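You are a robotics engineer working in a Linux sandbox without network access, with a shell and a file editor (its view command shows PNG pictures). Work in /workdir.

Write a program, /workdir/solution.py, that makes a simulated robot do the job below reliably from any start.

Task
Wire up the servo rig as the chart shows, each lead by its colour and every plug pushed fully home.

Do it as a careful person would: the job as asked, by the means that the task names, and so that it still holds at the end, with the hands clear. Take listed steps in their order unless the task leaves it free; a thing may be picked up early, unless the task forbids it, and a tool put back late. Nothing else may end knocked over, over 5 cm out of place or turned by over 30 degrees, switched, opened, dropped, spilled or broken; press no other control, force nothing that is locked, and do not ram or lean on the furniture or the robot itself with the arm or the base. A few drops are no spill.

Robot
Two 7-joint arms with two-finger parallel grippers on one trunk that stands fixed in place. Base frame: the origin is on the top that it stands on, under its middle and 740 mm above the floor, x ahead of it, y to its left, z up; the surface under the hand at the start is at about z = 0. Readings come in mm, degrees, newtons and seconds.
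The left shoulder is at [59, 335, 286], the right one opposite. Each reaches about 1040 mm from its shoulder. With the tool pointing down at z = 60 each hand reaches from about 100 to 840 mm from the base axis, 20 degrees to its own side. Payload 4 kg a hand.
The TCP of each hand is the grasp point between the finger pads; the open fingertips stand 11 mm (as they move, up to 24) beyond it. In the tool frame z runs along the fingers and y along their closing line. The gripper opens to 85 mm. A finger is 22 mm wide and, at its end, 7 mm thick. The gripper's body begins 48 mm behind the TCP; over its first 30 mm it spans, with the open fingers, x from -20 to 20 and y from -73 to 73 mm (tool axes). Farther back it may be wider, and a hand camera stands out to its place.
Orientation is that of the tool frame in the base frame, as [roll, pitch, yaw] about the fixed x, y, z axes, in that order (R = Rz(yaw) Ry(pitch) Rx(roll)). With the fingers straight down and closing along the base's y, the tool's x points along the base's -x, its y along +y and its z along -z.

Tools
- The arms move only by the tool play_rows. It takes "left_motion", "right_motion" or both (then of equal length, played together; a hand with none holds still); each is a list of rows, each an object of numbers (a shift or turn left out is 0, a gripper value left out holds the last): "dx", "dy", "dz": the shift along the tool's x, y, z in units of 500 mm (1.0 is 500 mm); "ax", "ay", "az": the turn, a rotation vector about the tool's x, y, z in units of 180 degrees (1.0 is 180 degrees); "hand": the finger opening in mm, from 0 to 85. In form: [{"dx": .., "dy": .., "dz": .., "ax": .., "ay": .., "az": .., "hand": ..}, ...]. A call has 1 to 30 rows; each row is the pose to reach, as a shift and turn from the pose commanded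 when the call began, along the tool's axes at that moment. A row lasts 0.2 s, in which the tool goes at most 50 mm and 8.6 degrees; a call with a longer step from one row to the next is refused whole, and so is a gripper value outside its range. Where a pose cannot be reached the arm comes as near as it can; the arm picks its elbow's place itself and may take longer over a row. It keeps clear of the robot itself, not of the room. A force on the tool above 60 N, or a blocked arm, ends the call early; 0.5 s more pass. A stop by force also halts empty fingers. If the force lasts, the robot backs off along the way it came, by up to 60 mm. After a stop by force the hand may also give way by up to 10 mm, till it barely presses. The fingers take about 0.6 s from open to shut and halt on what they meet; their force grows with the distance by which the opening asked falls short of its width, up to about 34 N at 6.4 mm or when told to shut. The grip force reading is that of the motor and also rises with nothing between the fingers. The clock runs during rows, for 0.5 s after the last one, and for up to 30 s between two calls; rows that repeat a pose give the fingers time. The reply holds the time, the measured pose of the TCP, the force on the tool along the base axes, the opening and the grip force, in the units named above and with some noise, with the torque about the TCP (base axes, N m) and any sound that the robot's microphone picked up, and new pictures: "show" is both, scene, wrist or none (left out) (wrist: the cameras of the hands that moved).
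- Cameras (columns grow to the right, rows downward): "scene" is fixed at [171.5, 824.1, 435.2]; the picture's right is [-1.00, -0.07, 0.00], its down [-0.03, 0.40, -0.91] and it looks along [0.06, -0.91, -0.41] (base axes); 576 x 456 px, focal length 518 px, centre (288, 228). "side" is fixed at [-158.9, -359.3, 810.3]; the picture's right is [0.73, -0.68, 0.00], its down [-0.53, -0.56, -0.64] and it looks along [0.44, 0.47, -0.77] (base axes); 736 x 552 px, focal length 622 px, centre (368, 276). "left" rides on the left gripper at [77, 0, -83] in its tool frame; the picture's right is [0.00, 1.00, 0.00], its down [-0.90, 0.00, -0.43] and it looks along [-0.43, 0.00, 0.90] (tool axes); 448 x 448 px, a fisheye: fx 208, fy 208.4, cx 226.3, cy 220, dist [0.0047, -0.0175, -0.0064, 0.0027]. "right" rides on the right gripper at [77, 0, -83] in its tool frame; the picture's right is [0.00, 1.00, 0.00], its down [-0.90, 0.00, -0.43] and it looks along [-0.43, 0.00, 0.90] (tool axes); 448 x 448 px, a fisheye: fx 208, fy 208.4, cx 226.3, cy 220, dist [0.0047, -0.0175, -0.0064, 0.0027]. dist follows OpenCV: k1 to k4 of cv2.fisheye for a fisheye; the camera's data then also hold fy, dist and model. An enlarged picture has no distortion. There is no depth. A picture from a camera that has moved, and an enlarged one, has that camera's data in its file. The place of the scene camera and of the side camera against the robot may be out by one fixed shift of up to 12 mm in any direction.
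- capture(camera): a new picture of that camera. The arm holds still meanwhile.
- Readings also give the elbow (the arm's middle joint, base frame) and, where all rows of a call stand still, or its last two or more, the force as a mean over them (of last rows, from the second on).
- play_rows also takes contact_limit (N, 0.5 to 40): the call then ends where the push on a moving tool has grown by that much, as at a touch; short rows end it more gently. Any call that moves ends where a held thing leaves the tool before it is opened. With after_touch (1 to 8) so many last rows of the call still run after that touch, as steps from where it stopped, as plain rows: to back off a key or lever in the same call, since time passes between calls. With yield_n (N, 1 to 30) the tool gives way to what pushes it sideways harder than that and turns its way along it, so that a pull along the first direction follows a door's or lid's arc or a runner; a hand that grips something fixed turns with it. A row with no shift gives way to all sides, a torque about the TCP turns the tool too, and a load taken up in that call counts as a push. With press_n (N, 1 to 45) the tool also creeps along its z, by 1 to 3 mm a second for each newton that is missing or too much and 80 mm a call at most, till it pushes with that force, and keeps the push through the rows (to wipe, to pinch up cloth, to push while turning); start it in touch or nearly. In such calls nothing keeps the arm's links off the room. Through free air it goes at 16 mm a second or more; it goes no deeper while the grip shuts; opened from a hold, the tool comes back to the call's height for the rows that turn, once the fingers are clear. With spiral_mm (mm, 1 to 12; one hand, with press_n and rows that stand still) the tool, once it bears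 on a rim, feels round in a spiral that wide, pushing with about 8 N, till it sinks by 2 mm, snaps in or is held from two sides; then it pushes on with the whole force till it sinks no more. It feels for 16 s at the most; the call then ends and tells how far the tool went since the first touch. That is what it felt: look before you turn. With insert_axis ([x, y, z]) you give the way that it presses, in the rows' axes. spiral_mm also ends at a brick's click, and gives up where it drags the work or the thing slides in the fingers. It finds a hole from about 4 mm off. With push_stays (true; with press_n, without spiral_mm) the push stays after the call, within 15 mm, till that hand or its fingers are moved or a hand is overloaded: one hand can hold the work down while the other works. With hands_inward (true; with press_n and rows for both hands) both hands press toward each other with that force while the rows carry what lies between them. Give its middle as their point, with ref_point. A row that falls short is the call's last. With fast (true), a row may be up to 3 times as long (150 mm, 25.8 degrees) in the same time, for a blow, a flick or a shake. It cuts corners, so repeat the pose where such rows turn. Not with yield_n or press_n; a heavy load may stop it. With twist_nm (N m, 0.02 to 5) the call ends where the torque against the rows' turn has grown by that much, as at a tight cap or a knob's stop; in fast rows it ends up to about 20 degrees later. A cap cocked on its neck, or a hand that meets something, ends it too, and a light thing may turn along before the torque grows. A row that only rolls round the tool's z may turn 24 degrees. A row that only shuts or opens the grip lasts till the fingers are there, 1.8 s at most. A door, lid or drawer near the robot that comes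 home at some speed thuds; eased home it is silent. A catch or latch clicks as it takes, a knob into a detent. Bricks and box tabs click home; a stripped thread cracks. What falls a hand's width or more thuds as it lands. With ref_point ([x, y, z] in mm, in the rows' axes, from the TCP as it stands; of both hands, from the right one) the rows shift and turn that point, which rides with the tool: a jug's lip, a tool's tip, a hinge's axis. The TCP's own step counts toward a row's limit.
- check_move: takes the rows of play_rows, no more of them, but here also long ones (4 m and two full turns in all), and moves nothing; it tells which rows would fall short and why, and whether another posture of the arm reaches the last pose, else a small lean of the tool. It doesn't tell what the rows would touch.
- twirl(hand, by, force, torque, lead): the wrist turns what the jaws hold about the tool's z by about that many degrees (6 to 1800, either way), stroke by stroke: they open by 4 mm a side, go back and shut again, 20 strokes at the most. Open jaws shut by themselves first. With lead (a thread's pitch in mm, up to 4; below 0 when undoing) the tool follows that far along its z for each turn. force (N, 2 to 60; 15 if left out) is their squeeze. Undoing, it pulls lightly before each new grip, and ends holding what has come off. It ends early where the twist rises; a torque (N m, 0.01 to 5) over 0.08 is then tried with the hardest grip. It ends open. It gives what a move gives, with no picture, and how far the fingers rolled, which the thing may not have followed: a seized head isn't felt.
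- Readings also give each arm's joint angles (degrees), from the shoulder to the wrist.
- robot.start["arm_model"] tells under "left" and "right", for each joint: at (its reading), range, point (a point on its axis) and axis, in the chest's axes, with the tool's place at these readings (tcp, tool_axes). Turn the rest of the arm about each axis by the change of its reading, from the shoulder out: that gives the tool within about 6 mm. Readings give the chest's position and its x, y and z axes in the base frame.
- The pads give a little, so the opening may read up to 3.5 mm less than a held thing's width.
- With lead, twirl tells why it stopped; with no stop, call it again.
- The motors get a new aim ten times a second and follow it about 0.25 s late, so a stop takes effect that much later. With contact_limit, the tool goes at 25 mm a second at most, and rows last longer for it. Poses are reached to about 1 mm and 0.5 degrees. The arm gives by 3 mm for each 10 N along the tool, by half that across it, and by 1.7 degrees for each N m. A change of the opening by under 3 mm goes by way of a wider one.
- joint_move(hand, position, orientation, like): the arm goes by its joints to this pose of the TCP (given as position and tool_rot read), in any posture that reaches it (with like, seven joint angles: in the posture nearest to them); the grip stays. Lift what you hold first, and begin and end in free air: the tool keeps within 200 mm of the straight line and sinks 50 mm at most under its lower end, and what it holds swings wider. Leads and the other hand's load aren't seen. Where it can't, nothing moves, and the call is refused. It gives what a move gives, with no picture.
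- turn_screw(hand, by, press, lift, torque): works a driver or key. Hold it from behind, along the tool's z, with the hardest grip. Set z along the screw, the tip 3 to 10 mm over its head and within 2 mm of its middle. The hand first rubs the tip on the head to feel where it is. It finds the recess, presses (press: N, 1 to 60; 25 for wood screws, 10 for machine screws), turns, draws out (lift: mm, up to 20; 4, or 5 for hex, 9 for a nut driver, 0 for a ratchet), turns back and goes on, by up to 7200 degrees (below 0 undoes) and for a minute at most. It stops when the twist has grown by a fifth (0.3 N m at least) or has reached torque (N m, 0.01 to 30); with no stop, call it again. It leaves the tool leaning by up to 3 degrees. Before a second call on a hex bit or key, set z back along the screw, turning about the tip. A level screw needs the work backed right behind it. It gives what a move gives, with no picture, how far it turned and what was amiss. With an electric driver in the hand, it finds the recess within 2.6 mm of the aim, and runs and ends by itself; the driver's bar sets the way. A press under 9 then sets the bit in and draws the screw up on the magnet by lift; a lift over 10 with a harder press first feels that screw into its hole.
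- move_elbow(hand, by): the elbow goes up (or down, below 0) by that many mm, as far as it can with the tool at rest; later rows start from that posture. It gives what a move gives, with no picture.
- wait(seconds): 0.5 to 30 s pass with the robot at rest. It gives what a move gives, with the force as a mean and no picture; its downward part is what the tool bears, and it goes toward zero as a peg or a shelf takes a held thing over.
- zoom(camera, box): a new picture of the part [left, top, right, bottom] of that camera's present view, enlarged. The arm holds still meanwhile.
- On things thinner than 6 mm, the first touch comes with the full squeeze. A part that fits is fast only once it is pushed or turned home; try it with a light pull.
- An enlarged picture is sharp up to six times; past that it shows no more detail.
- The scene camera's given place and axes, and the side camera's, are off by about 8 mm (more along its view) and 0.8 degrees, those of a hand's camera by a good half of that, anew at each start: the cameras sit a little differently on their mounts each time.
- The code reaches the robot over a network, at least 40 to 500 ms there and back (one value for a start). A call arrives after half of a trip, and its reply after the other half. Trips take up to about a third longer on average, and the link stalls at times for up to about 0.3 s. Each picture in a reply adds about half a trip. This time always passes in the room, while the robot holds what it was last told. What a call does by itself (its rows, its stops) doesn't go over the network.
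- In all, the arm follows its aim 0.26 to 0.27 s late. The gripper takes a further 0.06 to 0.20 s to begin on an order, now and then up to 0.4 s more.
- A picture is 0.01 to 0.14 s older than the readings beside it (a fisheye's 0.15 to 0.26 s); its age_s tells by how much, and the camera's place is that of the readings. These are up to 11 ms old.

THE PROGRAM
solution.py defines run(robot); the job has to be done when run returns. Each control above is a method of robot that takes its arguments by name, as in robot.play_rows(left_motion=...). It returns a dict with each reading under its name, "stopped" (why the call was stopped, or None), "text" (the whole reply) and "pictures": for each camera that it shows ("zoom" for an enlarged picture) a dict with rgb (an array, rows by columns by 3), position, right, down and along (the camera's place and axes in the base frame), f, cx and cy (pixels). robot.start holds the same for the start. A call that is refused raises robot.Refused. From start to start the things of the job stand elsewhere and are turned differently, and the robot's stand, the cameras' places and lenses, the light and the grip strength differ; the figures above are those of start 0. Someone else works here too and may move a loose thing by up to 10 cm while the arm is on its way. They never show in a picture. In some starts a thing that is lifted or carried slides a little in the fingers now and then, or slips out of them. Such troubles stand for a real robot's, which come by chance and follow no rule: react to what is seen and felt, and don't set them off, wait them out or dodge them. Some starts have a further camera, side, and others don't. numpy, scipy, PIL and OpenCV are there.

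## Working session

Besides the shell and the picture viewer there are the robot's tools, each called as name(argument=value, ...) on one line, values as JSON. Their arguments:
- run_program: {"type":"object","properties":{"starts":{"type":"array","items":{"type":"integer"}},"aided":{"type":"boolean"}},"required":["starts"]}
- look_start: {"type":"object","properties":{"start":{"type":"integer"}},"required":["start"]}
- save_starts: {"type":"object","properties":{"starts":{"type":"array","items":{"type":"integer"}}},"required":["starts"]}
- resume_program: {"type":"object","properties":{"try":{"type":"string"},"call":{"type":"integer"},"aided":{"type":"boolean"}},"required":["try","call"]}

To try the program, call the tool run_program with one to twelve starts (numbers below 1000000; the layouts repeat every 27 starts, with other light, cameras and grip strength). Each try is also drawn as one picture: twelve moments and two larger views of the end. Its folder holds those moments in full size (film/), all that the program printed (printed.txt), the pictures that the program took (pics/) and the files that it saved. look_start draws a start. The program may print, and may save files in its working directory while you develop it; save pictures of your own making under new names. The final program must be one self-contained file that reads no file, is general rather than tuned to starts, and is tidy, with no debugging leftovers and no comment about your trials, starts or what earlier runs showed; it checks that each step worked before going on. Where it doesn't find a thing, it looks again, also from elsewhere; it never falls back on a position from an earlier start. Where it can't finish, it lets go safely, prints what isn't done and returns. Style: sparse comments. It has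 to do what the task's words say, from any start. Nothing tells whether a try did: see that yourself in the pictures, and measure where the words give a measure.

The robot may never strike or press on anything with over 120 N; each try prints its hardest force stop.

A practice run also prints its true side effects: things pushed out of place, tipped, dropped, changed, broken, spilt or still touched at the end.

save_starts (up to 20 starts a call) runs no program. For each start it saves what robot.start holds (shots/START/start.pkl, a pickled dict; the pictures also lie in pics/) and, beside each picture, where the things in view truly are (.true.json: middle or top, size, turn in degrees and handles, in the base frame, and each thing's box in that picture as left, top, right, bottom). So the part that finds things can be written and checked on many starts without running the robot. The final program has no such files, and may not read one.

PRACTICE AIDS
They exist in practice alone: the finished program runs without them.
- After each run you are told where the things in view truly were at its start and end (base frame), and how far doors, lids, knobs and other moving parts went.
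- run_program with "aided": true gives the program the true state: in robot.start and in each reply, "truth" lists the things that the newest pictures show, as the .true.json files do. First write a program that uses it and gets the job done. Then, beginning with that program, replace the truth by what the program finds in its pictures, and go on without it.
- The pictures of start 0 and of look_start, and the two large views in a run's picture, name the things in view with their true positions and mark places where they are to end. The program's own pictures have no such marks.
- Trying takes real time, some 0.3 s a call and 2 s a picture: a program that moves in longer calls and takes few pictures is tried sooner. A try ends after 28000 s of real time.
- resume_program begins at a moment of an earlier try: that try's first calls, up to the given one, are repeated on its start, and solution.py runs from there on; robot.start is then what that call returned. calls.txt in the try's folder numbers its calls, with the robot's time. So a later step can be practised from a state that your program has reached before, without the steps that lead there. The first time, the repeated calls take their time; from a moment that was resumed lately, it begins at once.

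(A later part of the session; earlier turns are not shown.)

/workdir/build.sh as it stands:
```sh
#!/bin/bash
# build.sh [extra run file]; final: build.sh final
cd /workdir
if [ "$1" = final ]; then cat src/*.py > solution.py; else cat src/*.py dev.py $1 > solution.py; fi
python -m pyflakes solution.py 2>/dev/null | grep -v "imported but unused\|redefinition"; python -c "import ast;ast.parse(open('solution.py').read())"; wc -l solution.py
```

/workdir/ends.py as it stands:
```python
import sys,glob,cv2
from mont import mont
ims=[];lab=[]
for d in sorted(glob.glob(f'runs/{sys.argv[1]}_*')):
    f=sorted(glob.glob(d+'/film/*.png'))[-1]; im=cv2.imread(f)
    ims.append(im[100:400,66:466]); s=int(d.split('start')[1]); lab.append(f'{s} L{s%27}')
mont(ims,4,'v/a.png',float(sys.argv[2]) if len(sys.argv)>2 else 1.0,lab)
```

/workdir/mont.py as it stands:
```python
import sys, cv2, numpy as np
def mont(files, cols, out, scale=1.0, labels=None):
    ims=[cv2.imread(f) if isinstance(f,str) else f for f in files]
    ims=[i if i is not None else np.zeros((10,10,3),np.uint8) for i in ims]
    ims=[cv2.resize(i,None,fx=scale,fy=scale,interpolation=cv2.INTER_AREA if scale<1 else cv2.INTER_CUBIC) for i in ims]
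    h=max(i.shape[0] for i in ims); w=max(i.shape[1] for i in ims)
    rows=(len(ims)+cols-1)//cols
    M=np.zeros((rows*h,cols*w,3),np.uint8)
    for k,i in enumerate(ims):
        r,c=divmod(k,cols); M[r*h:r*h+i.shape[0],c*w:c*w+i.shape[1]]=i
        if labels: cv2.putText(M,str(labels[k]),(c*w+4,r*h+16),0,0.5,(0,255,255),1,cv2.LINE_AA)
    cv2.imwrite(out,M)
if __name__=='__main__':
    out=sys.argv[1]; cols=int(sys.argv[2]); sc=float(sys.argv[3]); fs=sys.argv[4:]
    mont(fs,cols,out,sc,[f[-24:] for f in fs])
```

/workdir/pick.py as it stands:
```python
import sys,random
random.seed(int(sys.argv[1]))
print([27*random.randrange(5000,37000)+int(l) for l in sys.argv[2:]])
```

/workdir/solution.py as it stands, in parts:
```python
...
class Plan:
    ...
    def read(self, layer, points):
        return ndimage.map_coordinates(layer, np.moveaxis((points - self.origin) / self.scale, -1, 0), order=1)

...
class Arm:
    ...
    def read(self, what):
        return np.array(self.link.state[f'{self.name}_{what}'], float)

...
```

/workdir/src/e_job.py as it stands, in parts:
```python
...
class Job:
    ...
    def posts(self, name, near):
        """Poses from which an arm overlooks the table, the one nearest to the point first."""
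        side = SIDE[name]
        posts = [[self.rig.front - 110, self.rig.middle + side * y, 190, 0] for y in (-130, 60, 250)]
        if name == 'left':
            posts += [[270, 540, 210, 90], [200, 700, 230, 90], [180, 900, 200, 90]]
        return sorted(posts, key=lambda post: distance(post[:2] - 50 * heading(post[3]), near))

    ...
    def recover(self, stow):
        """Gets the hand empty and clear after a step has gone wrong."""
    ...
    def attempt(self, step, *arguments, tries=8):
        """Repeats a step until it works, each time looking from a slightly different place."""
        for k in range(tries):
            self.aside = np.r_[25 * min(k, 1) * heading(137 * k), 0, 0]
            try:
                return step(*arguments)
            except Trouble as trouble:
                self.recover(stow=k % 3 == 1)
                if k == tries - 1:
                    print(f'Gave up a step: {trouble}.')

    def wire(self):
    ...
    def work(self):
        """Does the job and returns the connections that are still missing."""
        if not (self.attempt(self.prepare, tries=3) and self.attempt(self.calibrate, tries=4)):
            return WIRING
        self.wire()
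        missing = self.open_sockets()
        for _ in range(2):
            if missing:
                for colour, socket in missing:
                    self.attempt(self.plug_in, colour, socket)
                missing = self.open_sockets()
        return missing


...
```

run_program(starts=[686097,360991,791264,452199,838516,745853,968820,879505,789596,711864,951004,603948])

```text
start 686097: the program ran to its end; ended at 563 s after 281 calls; force stops 0; side effects: none; picture: runs/036_start686097/film.png
truly, at the start (base frame, mm): red lead middle [257.0, -244.0, 3.0]; red plug middle [176.0, -120.0, 7.0], turned 20.0 degrees; red plug middle [216.0, -101.0, 7.0], turned 23.0 degrees; yellow lead middle [196.0, 208.0, 3.0]; yellow plug middle [186.0, 57.0, 7.0], turned -175.0 degrees; yellow plug middle [230.0, 61.0, 7.0], turned -175.0 degrees; green lead middle [248.0, -156.0, 4.0]; green plug middle [273.0, 24.0, 7.0], turned -17.0 degrees; green plug middle [315.0, 11.0, 7.0], turned -10.0 degrees; blue lead middle [329.0, 331.0, 3.0]; blue plug middle [273.0, 193.0, 7.0], turned 166.0 degrees; blue plug middle [316.0, 183.0, 7.0], turned 166.0 degrees; wiring chart middle [580.0, 98.0, 161.0], turned -88.0 degrees; purple t-shirt middle [567.0, 550.0, 345.0]; light switch rocker middle [684.0, -450.0, 403.0], turned to 7.0 degrees (shut -7.0, open 7.0)
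truly, at the end (base frame, mm): red lead middle [239.0, 190.0, 9.0]; red plug middle [381.0, 240.0, 30.0], turned -90.0 degrees; red plug middle [381.0, 130.0, 30.0], turned -90.0 degrees; yellow lead middle [244.0, -70.0, 9.0]; yellow plug middle [383.0, -160.0, 30.0], turned -90.0 degrees; yellow plug middle [383.0, 40.0, 30.0], turned -90.0 degrees; green lead middle [231.0, 181.0, 8.0]; green plug middle [383.0, 350.0, 30.0], turned -90.0 degrees; green plug middle [383.0, -5.0, 30.0], turned -90.0 degrees; blue lead middle [246.0, -167.0, 9.0]; blue plug middle [381.0, -275.0, 30.0], turned -90.0 degrees; blue plug middle [381.0, -50.0, 30.0], turned -90.0 degrees; purple t-shirt middle [567.0, 550.0, 345.0]
truly, parts that move: light switch rocker turns from -7 (shut) to 7 (open) degrees: 7 at the start, 7 to 7 on the way, 7 at the end
All eight plugs are home.

start 360991: the program ran to its end; ended at 676 s after 356 calls; force stops 0; side effects: none; picture: runs/036_start360991/film.png
truly, at the start (base frame, mm): red lead middle [275.0, -161.0, 5.0]; red plug middle [172.0, -49.0, 7.0], turned 27.0 degrees; red plug middle [214.0, -29.0, 7.0], turned 38.0 degrees; yellow lead middle [275.0, 291.0, 5.0]; yellow plug middle [200.0, 158.0, 7.0], turned 155.0 degrees; yellow plug middle [244.0, 147.0, 7.0], turned 164.0 degrees; green lead middle [238.0, -142.0, 3.0]; green plug middle [283.0, 33.0, 7.0], turned -22.0 degrees; green plug middle [324.0, 15.0, 7.0], turned -16.0 degrees; blue lead middle [308.0, 300.0, 4.0]; blue plug middle [299.0, 155.0, 7.0], turned -178.0 degrees; blue plug middle [344.0, 152.0, 7.0], turned -174.0 degrees; purple t-shirt middle [617.0, 550.0, 345.0]; wiring chart middle [638.0, 43.0, 161.0], turned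 -89.0 degrees
truly, at the end (base frame, mm): red lead middle [289.0, 181.0, 8.0]; red plug middle [431.0, 240.0, 30.0], turned -90.0 degrees; red plug middle [431.0, 130.0, 30.0], turned -90.0 degrees; yellow lead middle [294.0, -65.0, 9.0]; yellow plug middle [433.0, -160.0, 30.0], turned -90.0 degrees; yellow plug middle [433.0, 40.0, 30.0], turned -90.0 degrees; green lead middle [281.0, 178.0, 8.0]; green plug middle [433.0, 350.0, 30.0], turned -90.0 degrees; green plug middle [433.0, -5.0, 30.0], turned -90.0 degrees; blue lead middle [296.0, -170.0, 10.0]; blue plug middle [431.0, -275.0, 30.0], turned -90.0 degrees; blue plug middle [431.0, -50.0, 30.0], turned -90.0 degrees; purple t-shirt middle [617.0, 550.0, 345.0]
All eight plugs are home.

start 791264: the program ran to its end; ended at 562 s after 295 calls; force stops 0; side effects: none; picture: runs/036_start791264/film.png
truly, at the start (base frame, mm): red lead middle [126.0, -111.0, 3.0]; red plug middle [188.0, 24.0, 7.0], turned -33.0 degrees; red plug middle [225.0, 0.0, 7.0], turned -33.0 degrees; yellow lead middle [287.0, 282.0, 3.0]; yellow plug middle [235.0, 140.0, 7.0], turned 168.0 degrees; yellow plug middle [278.0, 131.0, 7.0], turned 168.0 degrees; green lead middle [345.0, -280.0, 3.0]; green plug middle [339.0, -100.0, 7.0], turned -5.0 degrees; green plug middle [383.0, -104.0, 7.0], turned -5.0 degrees; blue lead middle [366.0, 208.0, 3.0]; blue plug middle [362.0, 59.0, 7.0], turned -173.0 degrees; blue plug middle [405.0, 65.0, 7.0], turned -173.0 degrees; wiring chart middle [632.0, 16.0, 161.0], turned -91.0 degrees; purple t-shirt middle [617.0, 550.0, 345.0]; light switch rocker middle [734.0, -450.0, 403.0], turned to 7.0 degrees (shut -7.0, open 7.0)
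truly, at the end (base frame, mm): red lead middle [289.0, 183.0, 9.0]; red plug middle [431.0, 240.0, 30.0], turned -90.0 degrees; red plug middle [431.0, 130.0, 30.0], turned -90.0 degrees; yellow lead middle [295.0, -71.0, 10.0]; yellow plug middle [433.0, -160.0, 30.0], turned -90.0 degrees; yellow plug middle [433.0, 40.0, 30.0], turned -90.0 degrees; green lead middle [281.0, 183.0, 8.0]; green plug middle [433.0, 350.0, 30.0], turned -90.0 degrees; green plug middle [433.0, -5.0, 30.0], turned -90.0 degrees; blue lead middle [296.0, -168.0, 10.0]; blue plug middle [431.0, -275.0, 30.0], turned -90.0 degrees; blue plug middle [431.0, -50.0, 30.0], turned -90.0 degrees; purple t-shirt middle [617.0, 550.0, 345.0]
truly, parts that move: light switch rocker turns from -7 (shut) to 7 (open) degrees: 7 at the start, 7 to 7 on the way, 7 at the end
All eight plugs are home.

start 452199: the program ran to its end; ended at 539 s after 282 calls; force stops 0; side effects: none; picture: runs/036_start452199/film.png
truly, at the start (base frame, mm): red lead middle [201.0, -184.0, 3.0]; red plug middle [185.0, -36.0, 7.0], turned -3.0 degrees; red plug middle [229.0, -38.0, 7.0], turned -3.0 degrees; yellow lead middle [240.0, 219.0, 4.0]; yellow plug middle [189.0, 74.0, 7.0], turned 177.0 degrees; yellow plug middle [241.0, 70.0, 7.0], turned 166.0 degrees; green lead middle [373.0, -238.0, 3.0]; green plug middle [372.0, -73.0, 7.0], turned 16.0 degrees; green plug middle [414.0, -61.0, 7.0], turned 16.0 degrees; blue lead middle [269.0, 136.0, 4.0]; blue plug middle [341.0, 6.0, 7.0], turned -143.0 degrees; blue plug middle [376.0, 33.0, 7.0], turned -144.0 degrees; wiring chart middle [642.0, 40.0, 161.0], turned -90.0 degrees; purple t-shirt middle [617.0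, 550.0, 345.0]
truly, at the end (base frame, mm): red lead middle [289.0, 181.0, 10.0]; red plug middle [431.0, 240.0, 30.0], turned -90.0 degrees; red plug middle [431.0, 130.0, 30.0], turned -90.0 degrees; yellow lead middle [295.0, -72.0, 10.0]; yellow plug middle [433.0, -160.0, 30.0], turned -90.0 degrees; yellow plug middle [433.0, 40.0, 30.0], turned -90.0 degrees; green lead middle [283.0, 192.0, 9.0]; green plug middle [433.0, 350.0, 30.0], turned -90.0 degrees; green plug middle [433.0, -5.0, 30.0], turned -90.0 degrees; blue lead middle [296.0, -170.0, 10.0]; blue plug middle [431.0, -275.0, 30.0], turned -90.0 degrees; blue plug middle [431.0, -50.0, 30.0], turned -90.0 degrees; purple t-shirt middle [617.0, 550.0, 345.0]
All eight plugs are home.

start 838516: the program ran to its end; ended at 812 s after 365 calls; force stops 0; side effects: none; picture: runs/036_start838516/film.png
truly, at the start (base frame, mm): red lead middle [186.0, -169.0, 5.0]; red plug middle [169.0, -17.0, 7.0], turned 6.0 degrees; red plug middle [192.0, -27.0, 7.0], turned 0.0 degrees; yellow lead middle [276.0, 253.0, 3.0]; yellow plug middle [204.0, 120.0, 7.0], turned 160.0 degrees; yellow plug middle [245.0, 105.0, 7.0], turned 160.0 degrees; green lead middle [222.0, -158.0, 3.0]; green plug middle [285.0, 11.0, 7.0], turned -24.0 degrees; green plug middle [324.0, -9.0, 7.0], turned -28.0 degrees; blue lead middle [419.0, 315.0, 25.0]; blue plug middle [354.0, 188.0, 7.0], turned 162.0 degrees; blue plug middle [395.0, 175.0, 7.0], turned 162.0 degrees; wiring chart middle [625.0, -10.0, 161.0], turned -91.0 degrees; purple t-shirt middle [618.0, 550.0, 345.0]
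truly, at the end (base frame, mm): red lead middle [289.0, 181.0, 8.0]; red plug middle [431.0, 240.0, 30.0], turned -90.0 degrees; red plug middle [431.0, 130.0, 29.0], turned -89.0 degrees; yellow lead middle [295.0, -68.0, 9.0]; yellow plug middle [433.0, -160.0, 30.0], turned -90.0 degrees; yellow plug middle [433.0, 40.0, 30.0], turned -90.0 degrees; green lead middle [281.0, 180.0, 8.0]; green plug middle [433.0, 350.0, 30.0], turned -90.0 degrees; green plug middle [433.0, -5.0, 30.0], turned -90.0 degrees; blue lead middle [308.0, -132.0, 9.0]; blue plug middle [431.0, -275.0, 31.0], turned -90.0 degrees; blue plug middle [431.0, -50.0, 30.0], turned -90.0 degrees; purple t-shirt middle [618.0, 550.0, 345.0]
All eight plugs are home.

start 745853: the program ran to its end; ended at 602 s after 308 calls; force stops 0; side effects: none; picture: runs/036_start745853/film.png
truly, at the start (base frame, mm): red lead middle [249.0, -244.0, 4.0]; red plug middle [156.0, -135.0, 7.0], turned 24.0 degrees; red plug middle [190.0, -103.0, 7.0], turned 31.0 degrees; yellow lead middle [203.0, 302.0, 3.0]; yellow plug middle [165.0, 156.0, 7.0], turned 174.0 degrees; yellow plug middle [208.0, 151.0, 7.0], turned 174.0 degrees; green lead middle [222.0, -307.0, 3.0]; green plug middle [254.0, -136.0, 7.0], turned -27.0 degrees; green plug middle [311.0, -141.0, 7.0], turned -13.0 degrees; blue lead middle [282.0, 142.0, 3.0]; blue plug middle [278.0, -6.0, 7.0], turned -173.0 degrees; blue plug middle [321.0, -1.0, 7.0], turned -173.0 degrees; wiring chart middle [592.0, -10.0, 161.0], turned -90.0 degrees; purple t-shirt middle [568.0, 500.0, 345.0]
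truly, at the end (base frame, mm): red lead middle [239.0, 132.0, 9.0]; red plug middle [381.0, 190.0, 30.0], turned -90.0 degrees; red plug middle [381.0, 80.0, 30.0], turned -90.0 degrees; yellow lead middle [243.0, -115.0, 10.0]; yellow plug middle [383.0, -210.0, 30.0], turned -90.0 degrees; yellow plug middle [384.0, -10.0, 30.0], turned -90.0 degrees; green lead middle [232.0, 131.0, 8.0]; green plug middle [383.0, 300.0, 30.0], turned -90.0 degrees; green plug middle [383.0, -55.0, 30.0], turned -90.0 degrees; blue lead middle [246.0, -217.0, 9.0]; blue plug middle [381.0, -325.0, 30.0], turned -90.0 degrees; blue plug middle [381.0, -100.0, 30.0], turned -90.0 degrees; purple t-shirt middle [568.0, 500.0, 345.0]
All eight plugs are home.

start 968820: the program ran to its end; ended at 564 s after 288 calls; force stops 0; side effects: none; picture: runs/036_start968820/film.png
truly, at the start (base frame, mm): red lead middle [249.0, -166.0, 3.0]; red plug middle [207.0, -23.0, 7.0], turned 8.0 degrees; red plug middle [251.0, -17.0, 7.0], turned 8.0 degrees; yellow lead middle [193.0, 277.0, 3.0]; yellow plug middle [227.0, 130.0, 7.0], turned -158.0 degrees; yellow plug middle [268.0, 146.0, 7.0], turned -158.0 degrees; green lead middle [376.0, -228.0, 3.0]; green plug middle [373.0, -63.0, 7.0], turned 18.0 degrees; green plug middle [415.0, -50.0, 7.0], turned 18.0 degrees; blue lead middle [391.0, 333.0, 3.0]; blue plug middle [359.0, 195.0, 7.0], turned 162.0 degrees; blue plug middle [401.0, 182.0, 7.0], turned 162.0 degrees; wiring chart middle [633.0, 56.0, 161.0], turned -92.0 degrees; purple t-shirt middle [618.0, 550.0, 345.0]
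truly, at the end (base frame, mm): red lead middle [289.0, 180.0, 10.0]; red plug middle [431.0, 240.0, 30.0], turned -90.0 degrees; red plug middle [431.0, 130.0, 30.0], turned -90.0 degrees; yellow lead middle [294.0, -71.0, 10.0]; yellow plug middle [433.0, -160.0, 30.0], turned -90.0 degrees; yellow plug middle [433.0, 40.0, 30.0], turned -90.0 degrees; green lead middle [283.0, 192.0, 8.0]; green plug middle [433.0, 350.0, 30.0], turned -90.0 degrees; green plug middle [433.0, -5.0, 30.0], turned -90.0 degrees; blue lead middle [298.0, -181.0, 8.0]; blue plug middle [431.0, -275.0, 30.0], turned -90.0 degrees; blue plug middle [430.0, -50.0, 29.0], turned -90.0 degrees
truly, parts that move: light switch rocker turns from -7 (shut) to 7 (open) degrees: 7 at the start, 7 to 7 on the way, 7 at the end
All eight plugs are home.

start 879505: the program ran to its end; ended at 655 s after 282 calls; force stops 0; side effects: none; picture: runs/036_start879505/film.png
truly, at the start (base frame, mm): red lead middle [269.0, -157.0, 3.0]; red plug middle [209.0, -21.0, 7.0], turned 15.0 degrees; red plug middle [251.0, -10.0, 7.0], turned 15.0 degrees; yellow lead middle [313.0, 251.0, 3.0]; yellow plug middle [230.0, 125.0, 7.0], turned 161.0 degrees; yellow plug middle [270.0, 107.0, 7.0], turned 159.0 degrees; green lead middle [360.0, -162.0, 3.0]; green plug middle [342.0, 18.0, 7.0], turned -1.0 degrees; green plug middle [386.0, 17.0, 7.0], turned -1.0 degrees; blue lead middle [331.0, 243.0, 5.0]; blue plug middle [336.0, 100.0, 7.0], turned -163.0 degrees; blue plug middle [383.0, 99.0, 7.0], turned -167.0 degrees; wiring chart middle [642.0, 40.0, 161.0], turned -90.0 degrees; light switch rocker middle [734.0, -450.0, 403.0], turned to 7.0 degrees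 (shut -7.0, open 7.0)
truly, at the end (base frame, mm): red lead middle [289.0, 182.0, 9.0]; red plug middle [431.0, 240.0, 30.0], turned -90.0 degrees; red plug middle [431.0, 130.0, 30.0], turned -90.0 degrees; yellow lead middle [294.0, -70.0, 9.0]; yellow plug middle [434.0, -160.0, 30.0], turned -90.0 degrees; yellow plug middle [433.0, 40.0, 30.0], turned -90.0 degrees; green lead middle [280.0, 180.0, 8.0]; green plug middle [433.0, 350.0, 30.0], turned -90.0 degrees; green plug middle [433.0, -5.0, 30.0], turned -90.0 degrees; blue lead middle [296.0, -169.0, 9.0]; blue plug middle [431.0, -275.0, 30.0], turned -90.0 degrees; blue plug middle [431.0, -50.0, 30.0], turned -90.0 degrees
truly, parts that move: light switch rocker turns from -7 (shut) to 7 (open) degrees: 7 at the start, 7 to 7 on the way, 7 at the end
All eight plugs are home.

start 789596: the program ran to its end; ended at 574 s after 281 calls; force stops 0; side effects: none; picture: runs/036_start789596/film.png
truly, at the start (base frame, mm): red lead middle [192.0, -156.0, 3.0]; red plug middle [167.0, -10.0, 7.0], turned 1.0 degrees; red plug middle [211.0, -9.0, 7.0], turned 1.0 degrees; yellow lead middle [336.0, 354.0, 3.0]; yellow plug middle [239.0, 239.0, 7.0], turned 148.0 degrees; yellow plug middle [276.0, 216.0, 7.0], turned 148.0 degrees; green lead middle [383.0, -243.0, 3.0]; green plug middle [352.0, -65.0, 7.0], turned 3.0 degrees; green plug middle [396.0, -63.0, 7.0], turned 3.0 degrees; blue lead middle [396.0, 275.0, 3.0]; blue plug middle [350.0, 136.0, 7.0], turned 168.0 degrees; blue plug middle [393.0, 127.0, 7.0], turned 168.0 degrees; wiring chart middle [629.0, 56.0, 161.0], turned -90.0 degrees; purple t-shirt middle [617.0, 550.0, 345.0]
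truly, at the end (base frame, mm): red lead middle [289.0, 182.0, 8.0]; red plug middle [431.0, 240.0, 30.0], turned -90.0 degrees; red plug middle [431.0, 130.0, 30.0], turned -90.0 degrees; yellow lead middle [295.0, -68.0, 9.0]; yellow plug middle [433.0, -160.0, 30.0], turned -90.0 degrees; yellow plug middle [433.0, 40.0, 30.0], turned -90.0 degrees; green lead middle [281.0, 180.0, 8.0]; green plug middle [433.0, 350.0, 30.0], turned -90.0 degrees; green plug middle [433.0, -5.0, 30.0], turned -90.0 degrees; blue lead middle [295.0, -170.0, 10.0]; blue plug middle [431.0, -275.0, 30.0], turned -90.0 degrees; blue plug middle [431.0, -50.0, 30.0], turned -90.0 degrees; purple t-shirt middle [617.0, 550.0, 345.0]
All eight plugs are home.

start 711864: the program ran to its end; ended at 643 s after 318 calls; force stops 0; side effects: none; picture: runs/036_start711864/film.png
truly, at the start (base frame, mm): red lead middle [200.0, -307.0, 5.0]; red plug middle [188.0, -166.0, 7.0], turned -8.0 degrees; red plug middle [235.0, -158.0, 7.0], turned -15.0 degrees; yellow lead middle [179.0, 70.0, 3.0]; yellow plug middle [175.0, -81.0, 7.0], turned -173.0 degrees; yellow plug middle [218.0, -75.0, 7.0], turned -173.0 degrees; green lead middle [230.0, -274.0, 3.0]; green plug middle [333.0, -137.0, 7.0], turned -58.0 degrees; green plug middle [354.0, -140.0, 7.0], turned -33.0 degrees; blue lead middle [384.0, 99.0, 3.0]; blue plug middle [314.0, -32.0, 7.0], turned 160.0 degrees; blue plug middle [355.0, -47.0, 7.0], turned 160.0 degrees; wiring chart middle [630.0, -124.0, 161.0], turned -88.0 degrees; purple t-shirt middle [617.0, 450.0, 345.0]
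truly, at the end (base frame, mm): red lead middle [291.0, 85.0, 17.0]; red plug middle [431.0, 30.0, 30.0], turned -90.0 degrees; red plug middle [431.0, 140.0, 30.0], turned 90.0 degrees; yellow lead middle [295.0, -175.0, 16.0]; yellow plug middle [433.0, -60.0, 30.0], turned 90.0 degrees; yellow plug middle [434.0, -260.0, 30.0], turned 106.0 degrees; green lead middle [311.0, 119.0, 28.0]; green plug middle [433.0, -105.0, 30.0], turned 90.0 degrees; green plug middle [433.0, 250.0, 30.0], turned -90.0 degrees; blue lead middle [296.0, -272.0, 10.0]; blue plug middle [431.0, -375.0, 30.0], turned -90.0 degrees; blue plug middle [431.0, -150.0, 30.0], turned -90.0 degrees
All eight plugs are home.

start 951004: the program ran to its end; ended at 670 s after 295 calls; force stops 0; side effects: none; picture: runs/036_start951004/film.png
truly, at the start (base frame, mm): red lead middle [190.0, -178.0, 3.0]; red plug middle [209.0, -31.0, 7.0], turned -16.0 degrees; red plug middle [252.0, -43.0, 7.0], turned -16.0 degrees; yellow lead middle [199.0, 228.0, 3.0]; yellow plug middle [181.0, 78.0, 7.0], turned -178.0 degrees; yellow plug middle [225.0, 80.0, 7.0], turned -178.0 degrees; green lead middle [283.0, -262.0, 3.0]; green plug middle [307.0, -83.0, 7.0], turned -15.0 degrees; green plug middle [349.0, -94.0, 7.0], turned -15.0 degrees; blue lead middle [293.0, 202.0, 3.0]; blue plug middle [299.0, 54.0, 7.0], turned -169.0 degrees; blue plug middle [342.0, 62.0, 7.0], turned -169.0 degrees; wiring chart middle [625.0, -91.0, 161.0], turned -90.0 degrees; purple t-shirt middle [618.0, 500.0, 345.0]
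truly, at the end (base frame, mm): red lead middle [289.0, 132.0, 8.0]; red plug middle [431.0, 190.0, 30.0], turned -90.0 degrees; red plug middle [431.0, 80.0, 30.0], turned -90.0 degrees; yellow lead middle [295.0, -121.0, 9.0]; yellow plug middle [433.0, -210.0, 30.0], turned -90.0 degrees; yellow plug middle [433.0, -10.0, 30.0], turned -90.0 degrees; green lead middle [282.0, 131.0, 8.0]; green plug middle [433.0, 300.0, 30.0], turned -90.0 degrees; green plug middle [433.0, -55.0, 30.0], turned -90.0 degrees; blue lead middle [296.0, -219.0, 9.0]; blue plug middle [431.0, -325.0, 30.0], turned -90.0 degrees; blue plug middle [431.0, -100.0, 30.0], turned -90.0 degrees; purple t-shirt middle [618.0, 500.0, 345.0]
All eight plugs are home.

start 603948: the program ran to its end; ended at 669 s after 351 calls; force stops 0; side effects: none; picture: runs/036_start603948/film.png
truly, at the start (base frame, mm): red lead middle [265.0, -351.0, 3.0]; red plug middle [241.0, -204.0, 7.0], turned 1.0 degrees; red plug middle [285.0, -204.0, 7.0], turned 1.0 degrees; yellow lead middle [275.0, 34.0, 3.0]; yellow plug middle [209.0, -94.0, 7.0], turned 149.0 degrees; yellow plug middle [246.0, -117.0, 7.0], turned 149.0 degrees; green lead middle [318.0, -275.0, 3.0]; green plug middle [309.0, -96.0, 7.0], turned -38.0 degrees; green plug middle [344.0, -123.0, 7.0], turned -38.0 degrees; blue lead middle [355.0, 168.0, 3.0]; blue plug middle [340.0, 21.0, 7.0], turned -177.0 degrees; blue plug middle [383.0, 23.0, 7.0], turned -177.0 degrees; wiring chart middle [631.0, -60.0, 161.0], turned -91.0 degrees; purple t-shirt middle [617.0, 450.0, 345.0]
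truly, at the end (base frame, mm): red lead middle [289.0, 83.0, 10.0]; red plug middle [431.0, 140.0, 30.0], turned -90.0 degrees; red plug middle [431.0, 30.0, 30.0], turned -90.0 degrees; yellow lead middle [297.0, -181.0, 9.0]; yellow plug middle [434.0, -260.0, 30.0], turned -90.0 degrees; yellow plug middle [434.0, -60.0, 30.0], turned -90.0 degrees; green lead middle [288.0, 51.0, 10.0]; green plug middle [433.0, 250.0, 30.0], turned -131.0 degrees; green plug middle [434.0, -105.0, 30.0], turned -90.0 degrees; blue lead middle [296.0, -269.0, 10.0]; blue plug middle [431.0, -375.0, 30.0], turned -90.0 degrees; blue plug middle [431.0, -150.0, 30.0], turned -90.0 degrees
All eight plugs are home.
```

```bash
cd /workdir; ls runs/036_start711864 runs/036_start711864/pics | head -20; sed -n '1,3p;118,122p' runs/036_start711864/calls.txt | cut -c1-400; grep -c . runs/036_start711864/calls.txt; python ends.py 036
```

```text
runs/036_start711864:
calls.txt
film
film.png
pics
printed.txt
solution.py

runs/036_start711864/pics:
000_left.json
000_left.png
000_right.json
000_right.png
000_scene.json
000_scene.png
000_side.json
000_side.png
008_right.json
008_right.png
010_right.json
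1 2.8 s play_rows
2 5.0 s joint_move
3 7.1 s play_rows
118 282.1 s capture
119 282.6 s zoom
120 282.9 s zoom
121 284.6 s play_rows
122 284.7 s zoom
318
```

View /workdir/v/a.png

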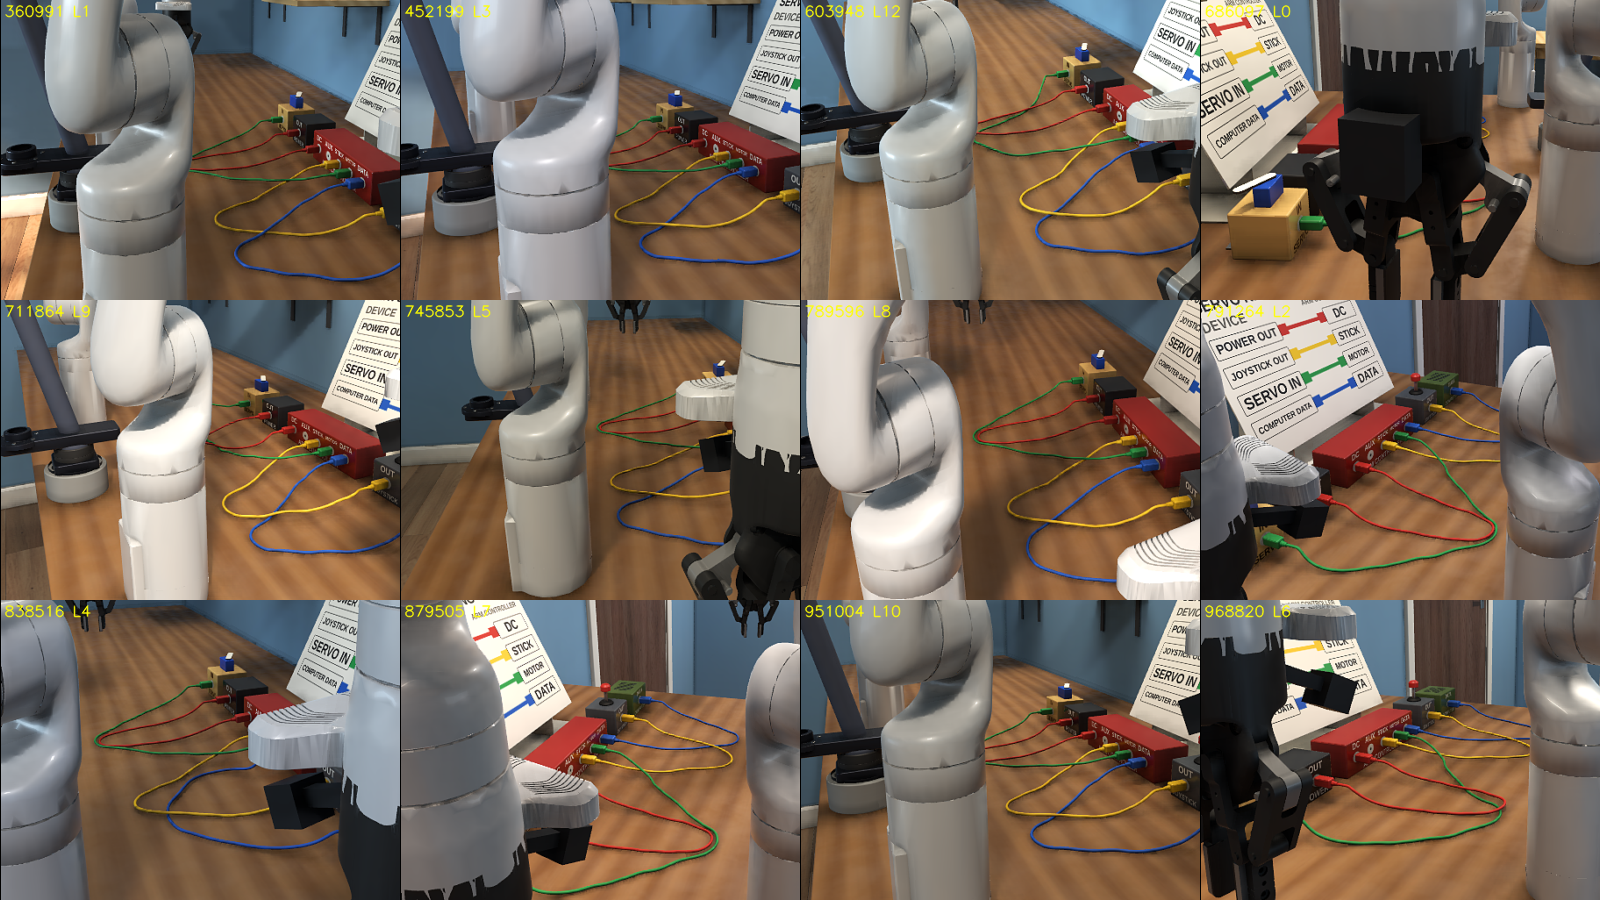

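```bash
cd /workdir && cat > caps.py <<'E'
import sys,glob,cv2,re
from mont import mont
d=sorted(glob.glob(f'runs/*{sys.argv[1]}'))[-1]
F=[f for f in sorted(glob.glob(d+'/pics/*.png')) if re.search(r'_(left|right)\.png',f)][11:]
mont([cv2.imread(f)[::-1,::-1][90:].copy() for f in F],5,'v/a.png',0.7,[f.split('/')[-1] for f in F])
E
python caps.py 036_start711864
```

```text
(no output)
```

View /workdir/v/a.png

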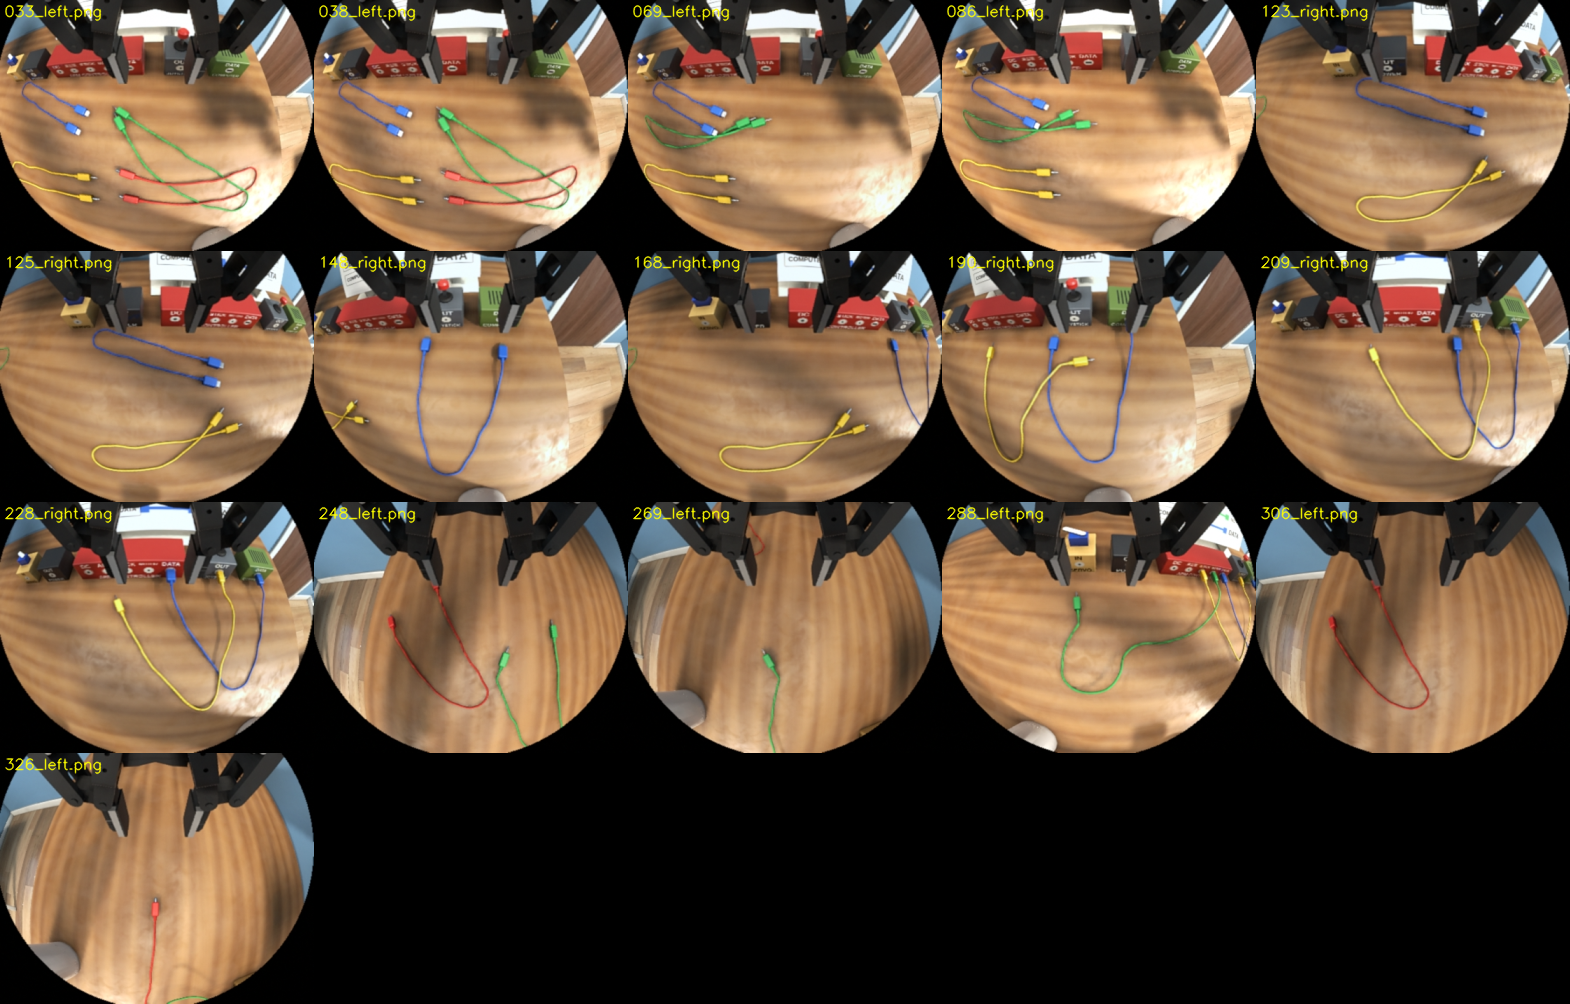

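```bash
cd /workdir && cp solution.py /tmp/solution_036.py && python - <<'E'
def rep(a,b):
    global s
    assert s.count(a)==1,(a,s.count(a))
    s=s.replace(a,b)
p='src/e_job.py'; s=open(p).read()
rep("[180, 900, 200, 90]","[170, 950, 200, 90]")
rep("""                self.recover(stow=k % 3 == 1)
                if k == tries - 1:
                    print(f'Gave up a step: {trouble}.')
""","""                print('Trying again:' if k < tries - 1 else 'Giving up a step:', f'{trouble}.')
                self.recover(stow=k % 3 == 1)
""")
rep("""                for colour, socket in missing:
                    self.attempt(self.plug_in, colour, socket)
""","""                for colour, socket in missing:
                    print(f'Trying again: the {colour} plug is not home in {socket}.')
                    self.attempt(self.plug_in, colour, socket)
""")
open(p,'w').write(s)
E
./build.sh final; python pick.py 6 11 13 14 15 16 17 18 19 20 25 26 4
```

```text
862 solution.py
[836903, 642667, 862205, 206295, 564127, 809369, 366462, 167581, 135398, 263815, 721439, 653863]
```

```bash
cd /workdir && wc -l solution.py && python -c "import ast;ast.parse(open('solution.py').read())" && diff /tmp/solution_036.py solution.py; grep -n "truth\|open(\|pickle\|imwrite" solution.py
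```

```text
862 solution.py
509c509
<             posts += [[270, 540, 210, 90], [200, 700, 230, 90], [180, 900, 200, 90]]
---
>             posts += [[270, 540, 210, 90], [200, 700, 230, 90], [170, 950, 200, 90]]
813a814
>                 print('Trying again:' if k < tries - 1 else 'Giving up a step:', f'{trouble}.')
815,816d815
<                 if k == tries - 1:
<                     print(f'Gave up a step: {trouble}.')
849a849
>                     print(f'Trying again: the {colour} plug is not home in {socket}.')
```

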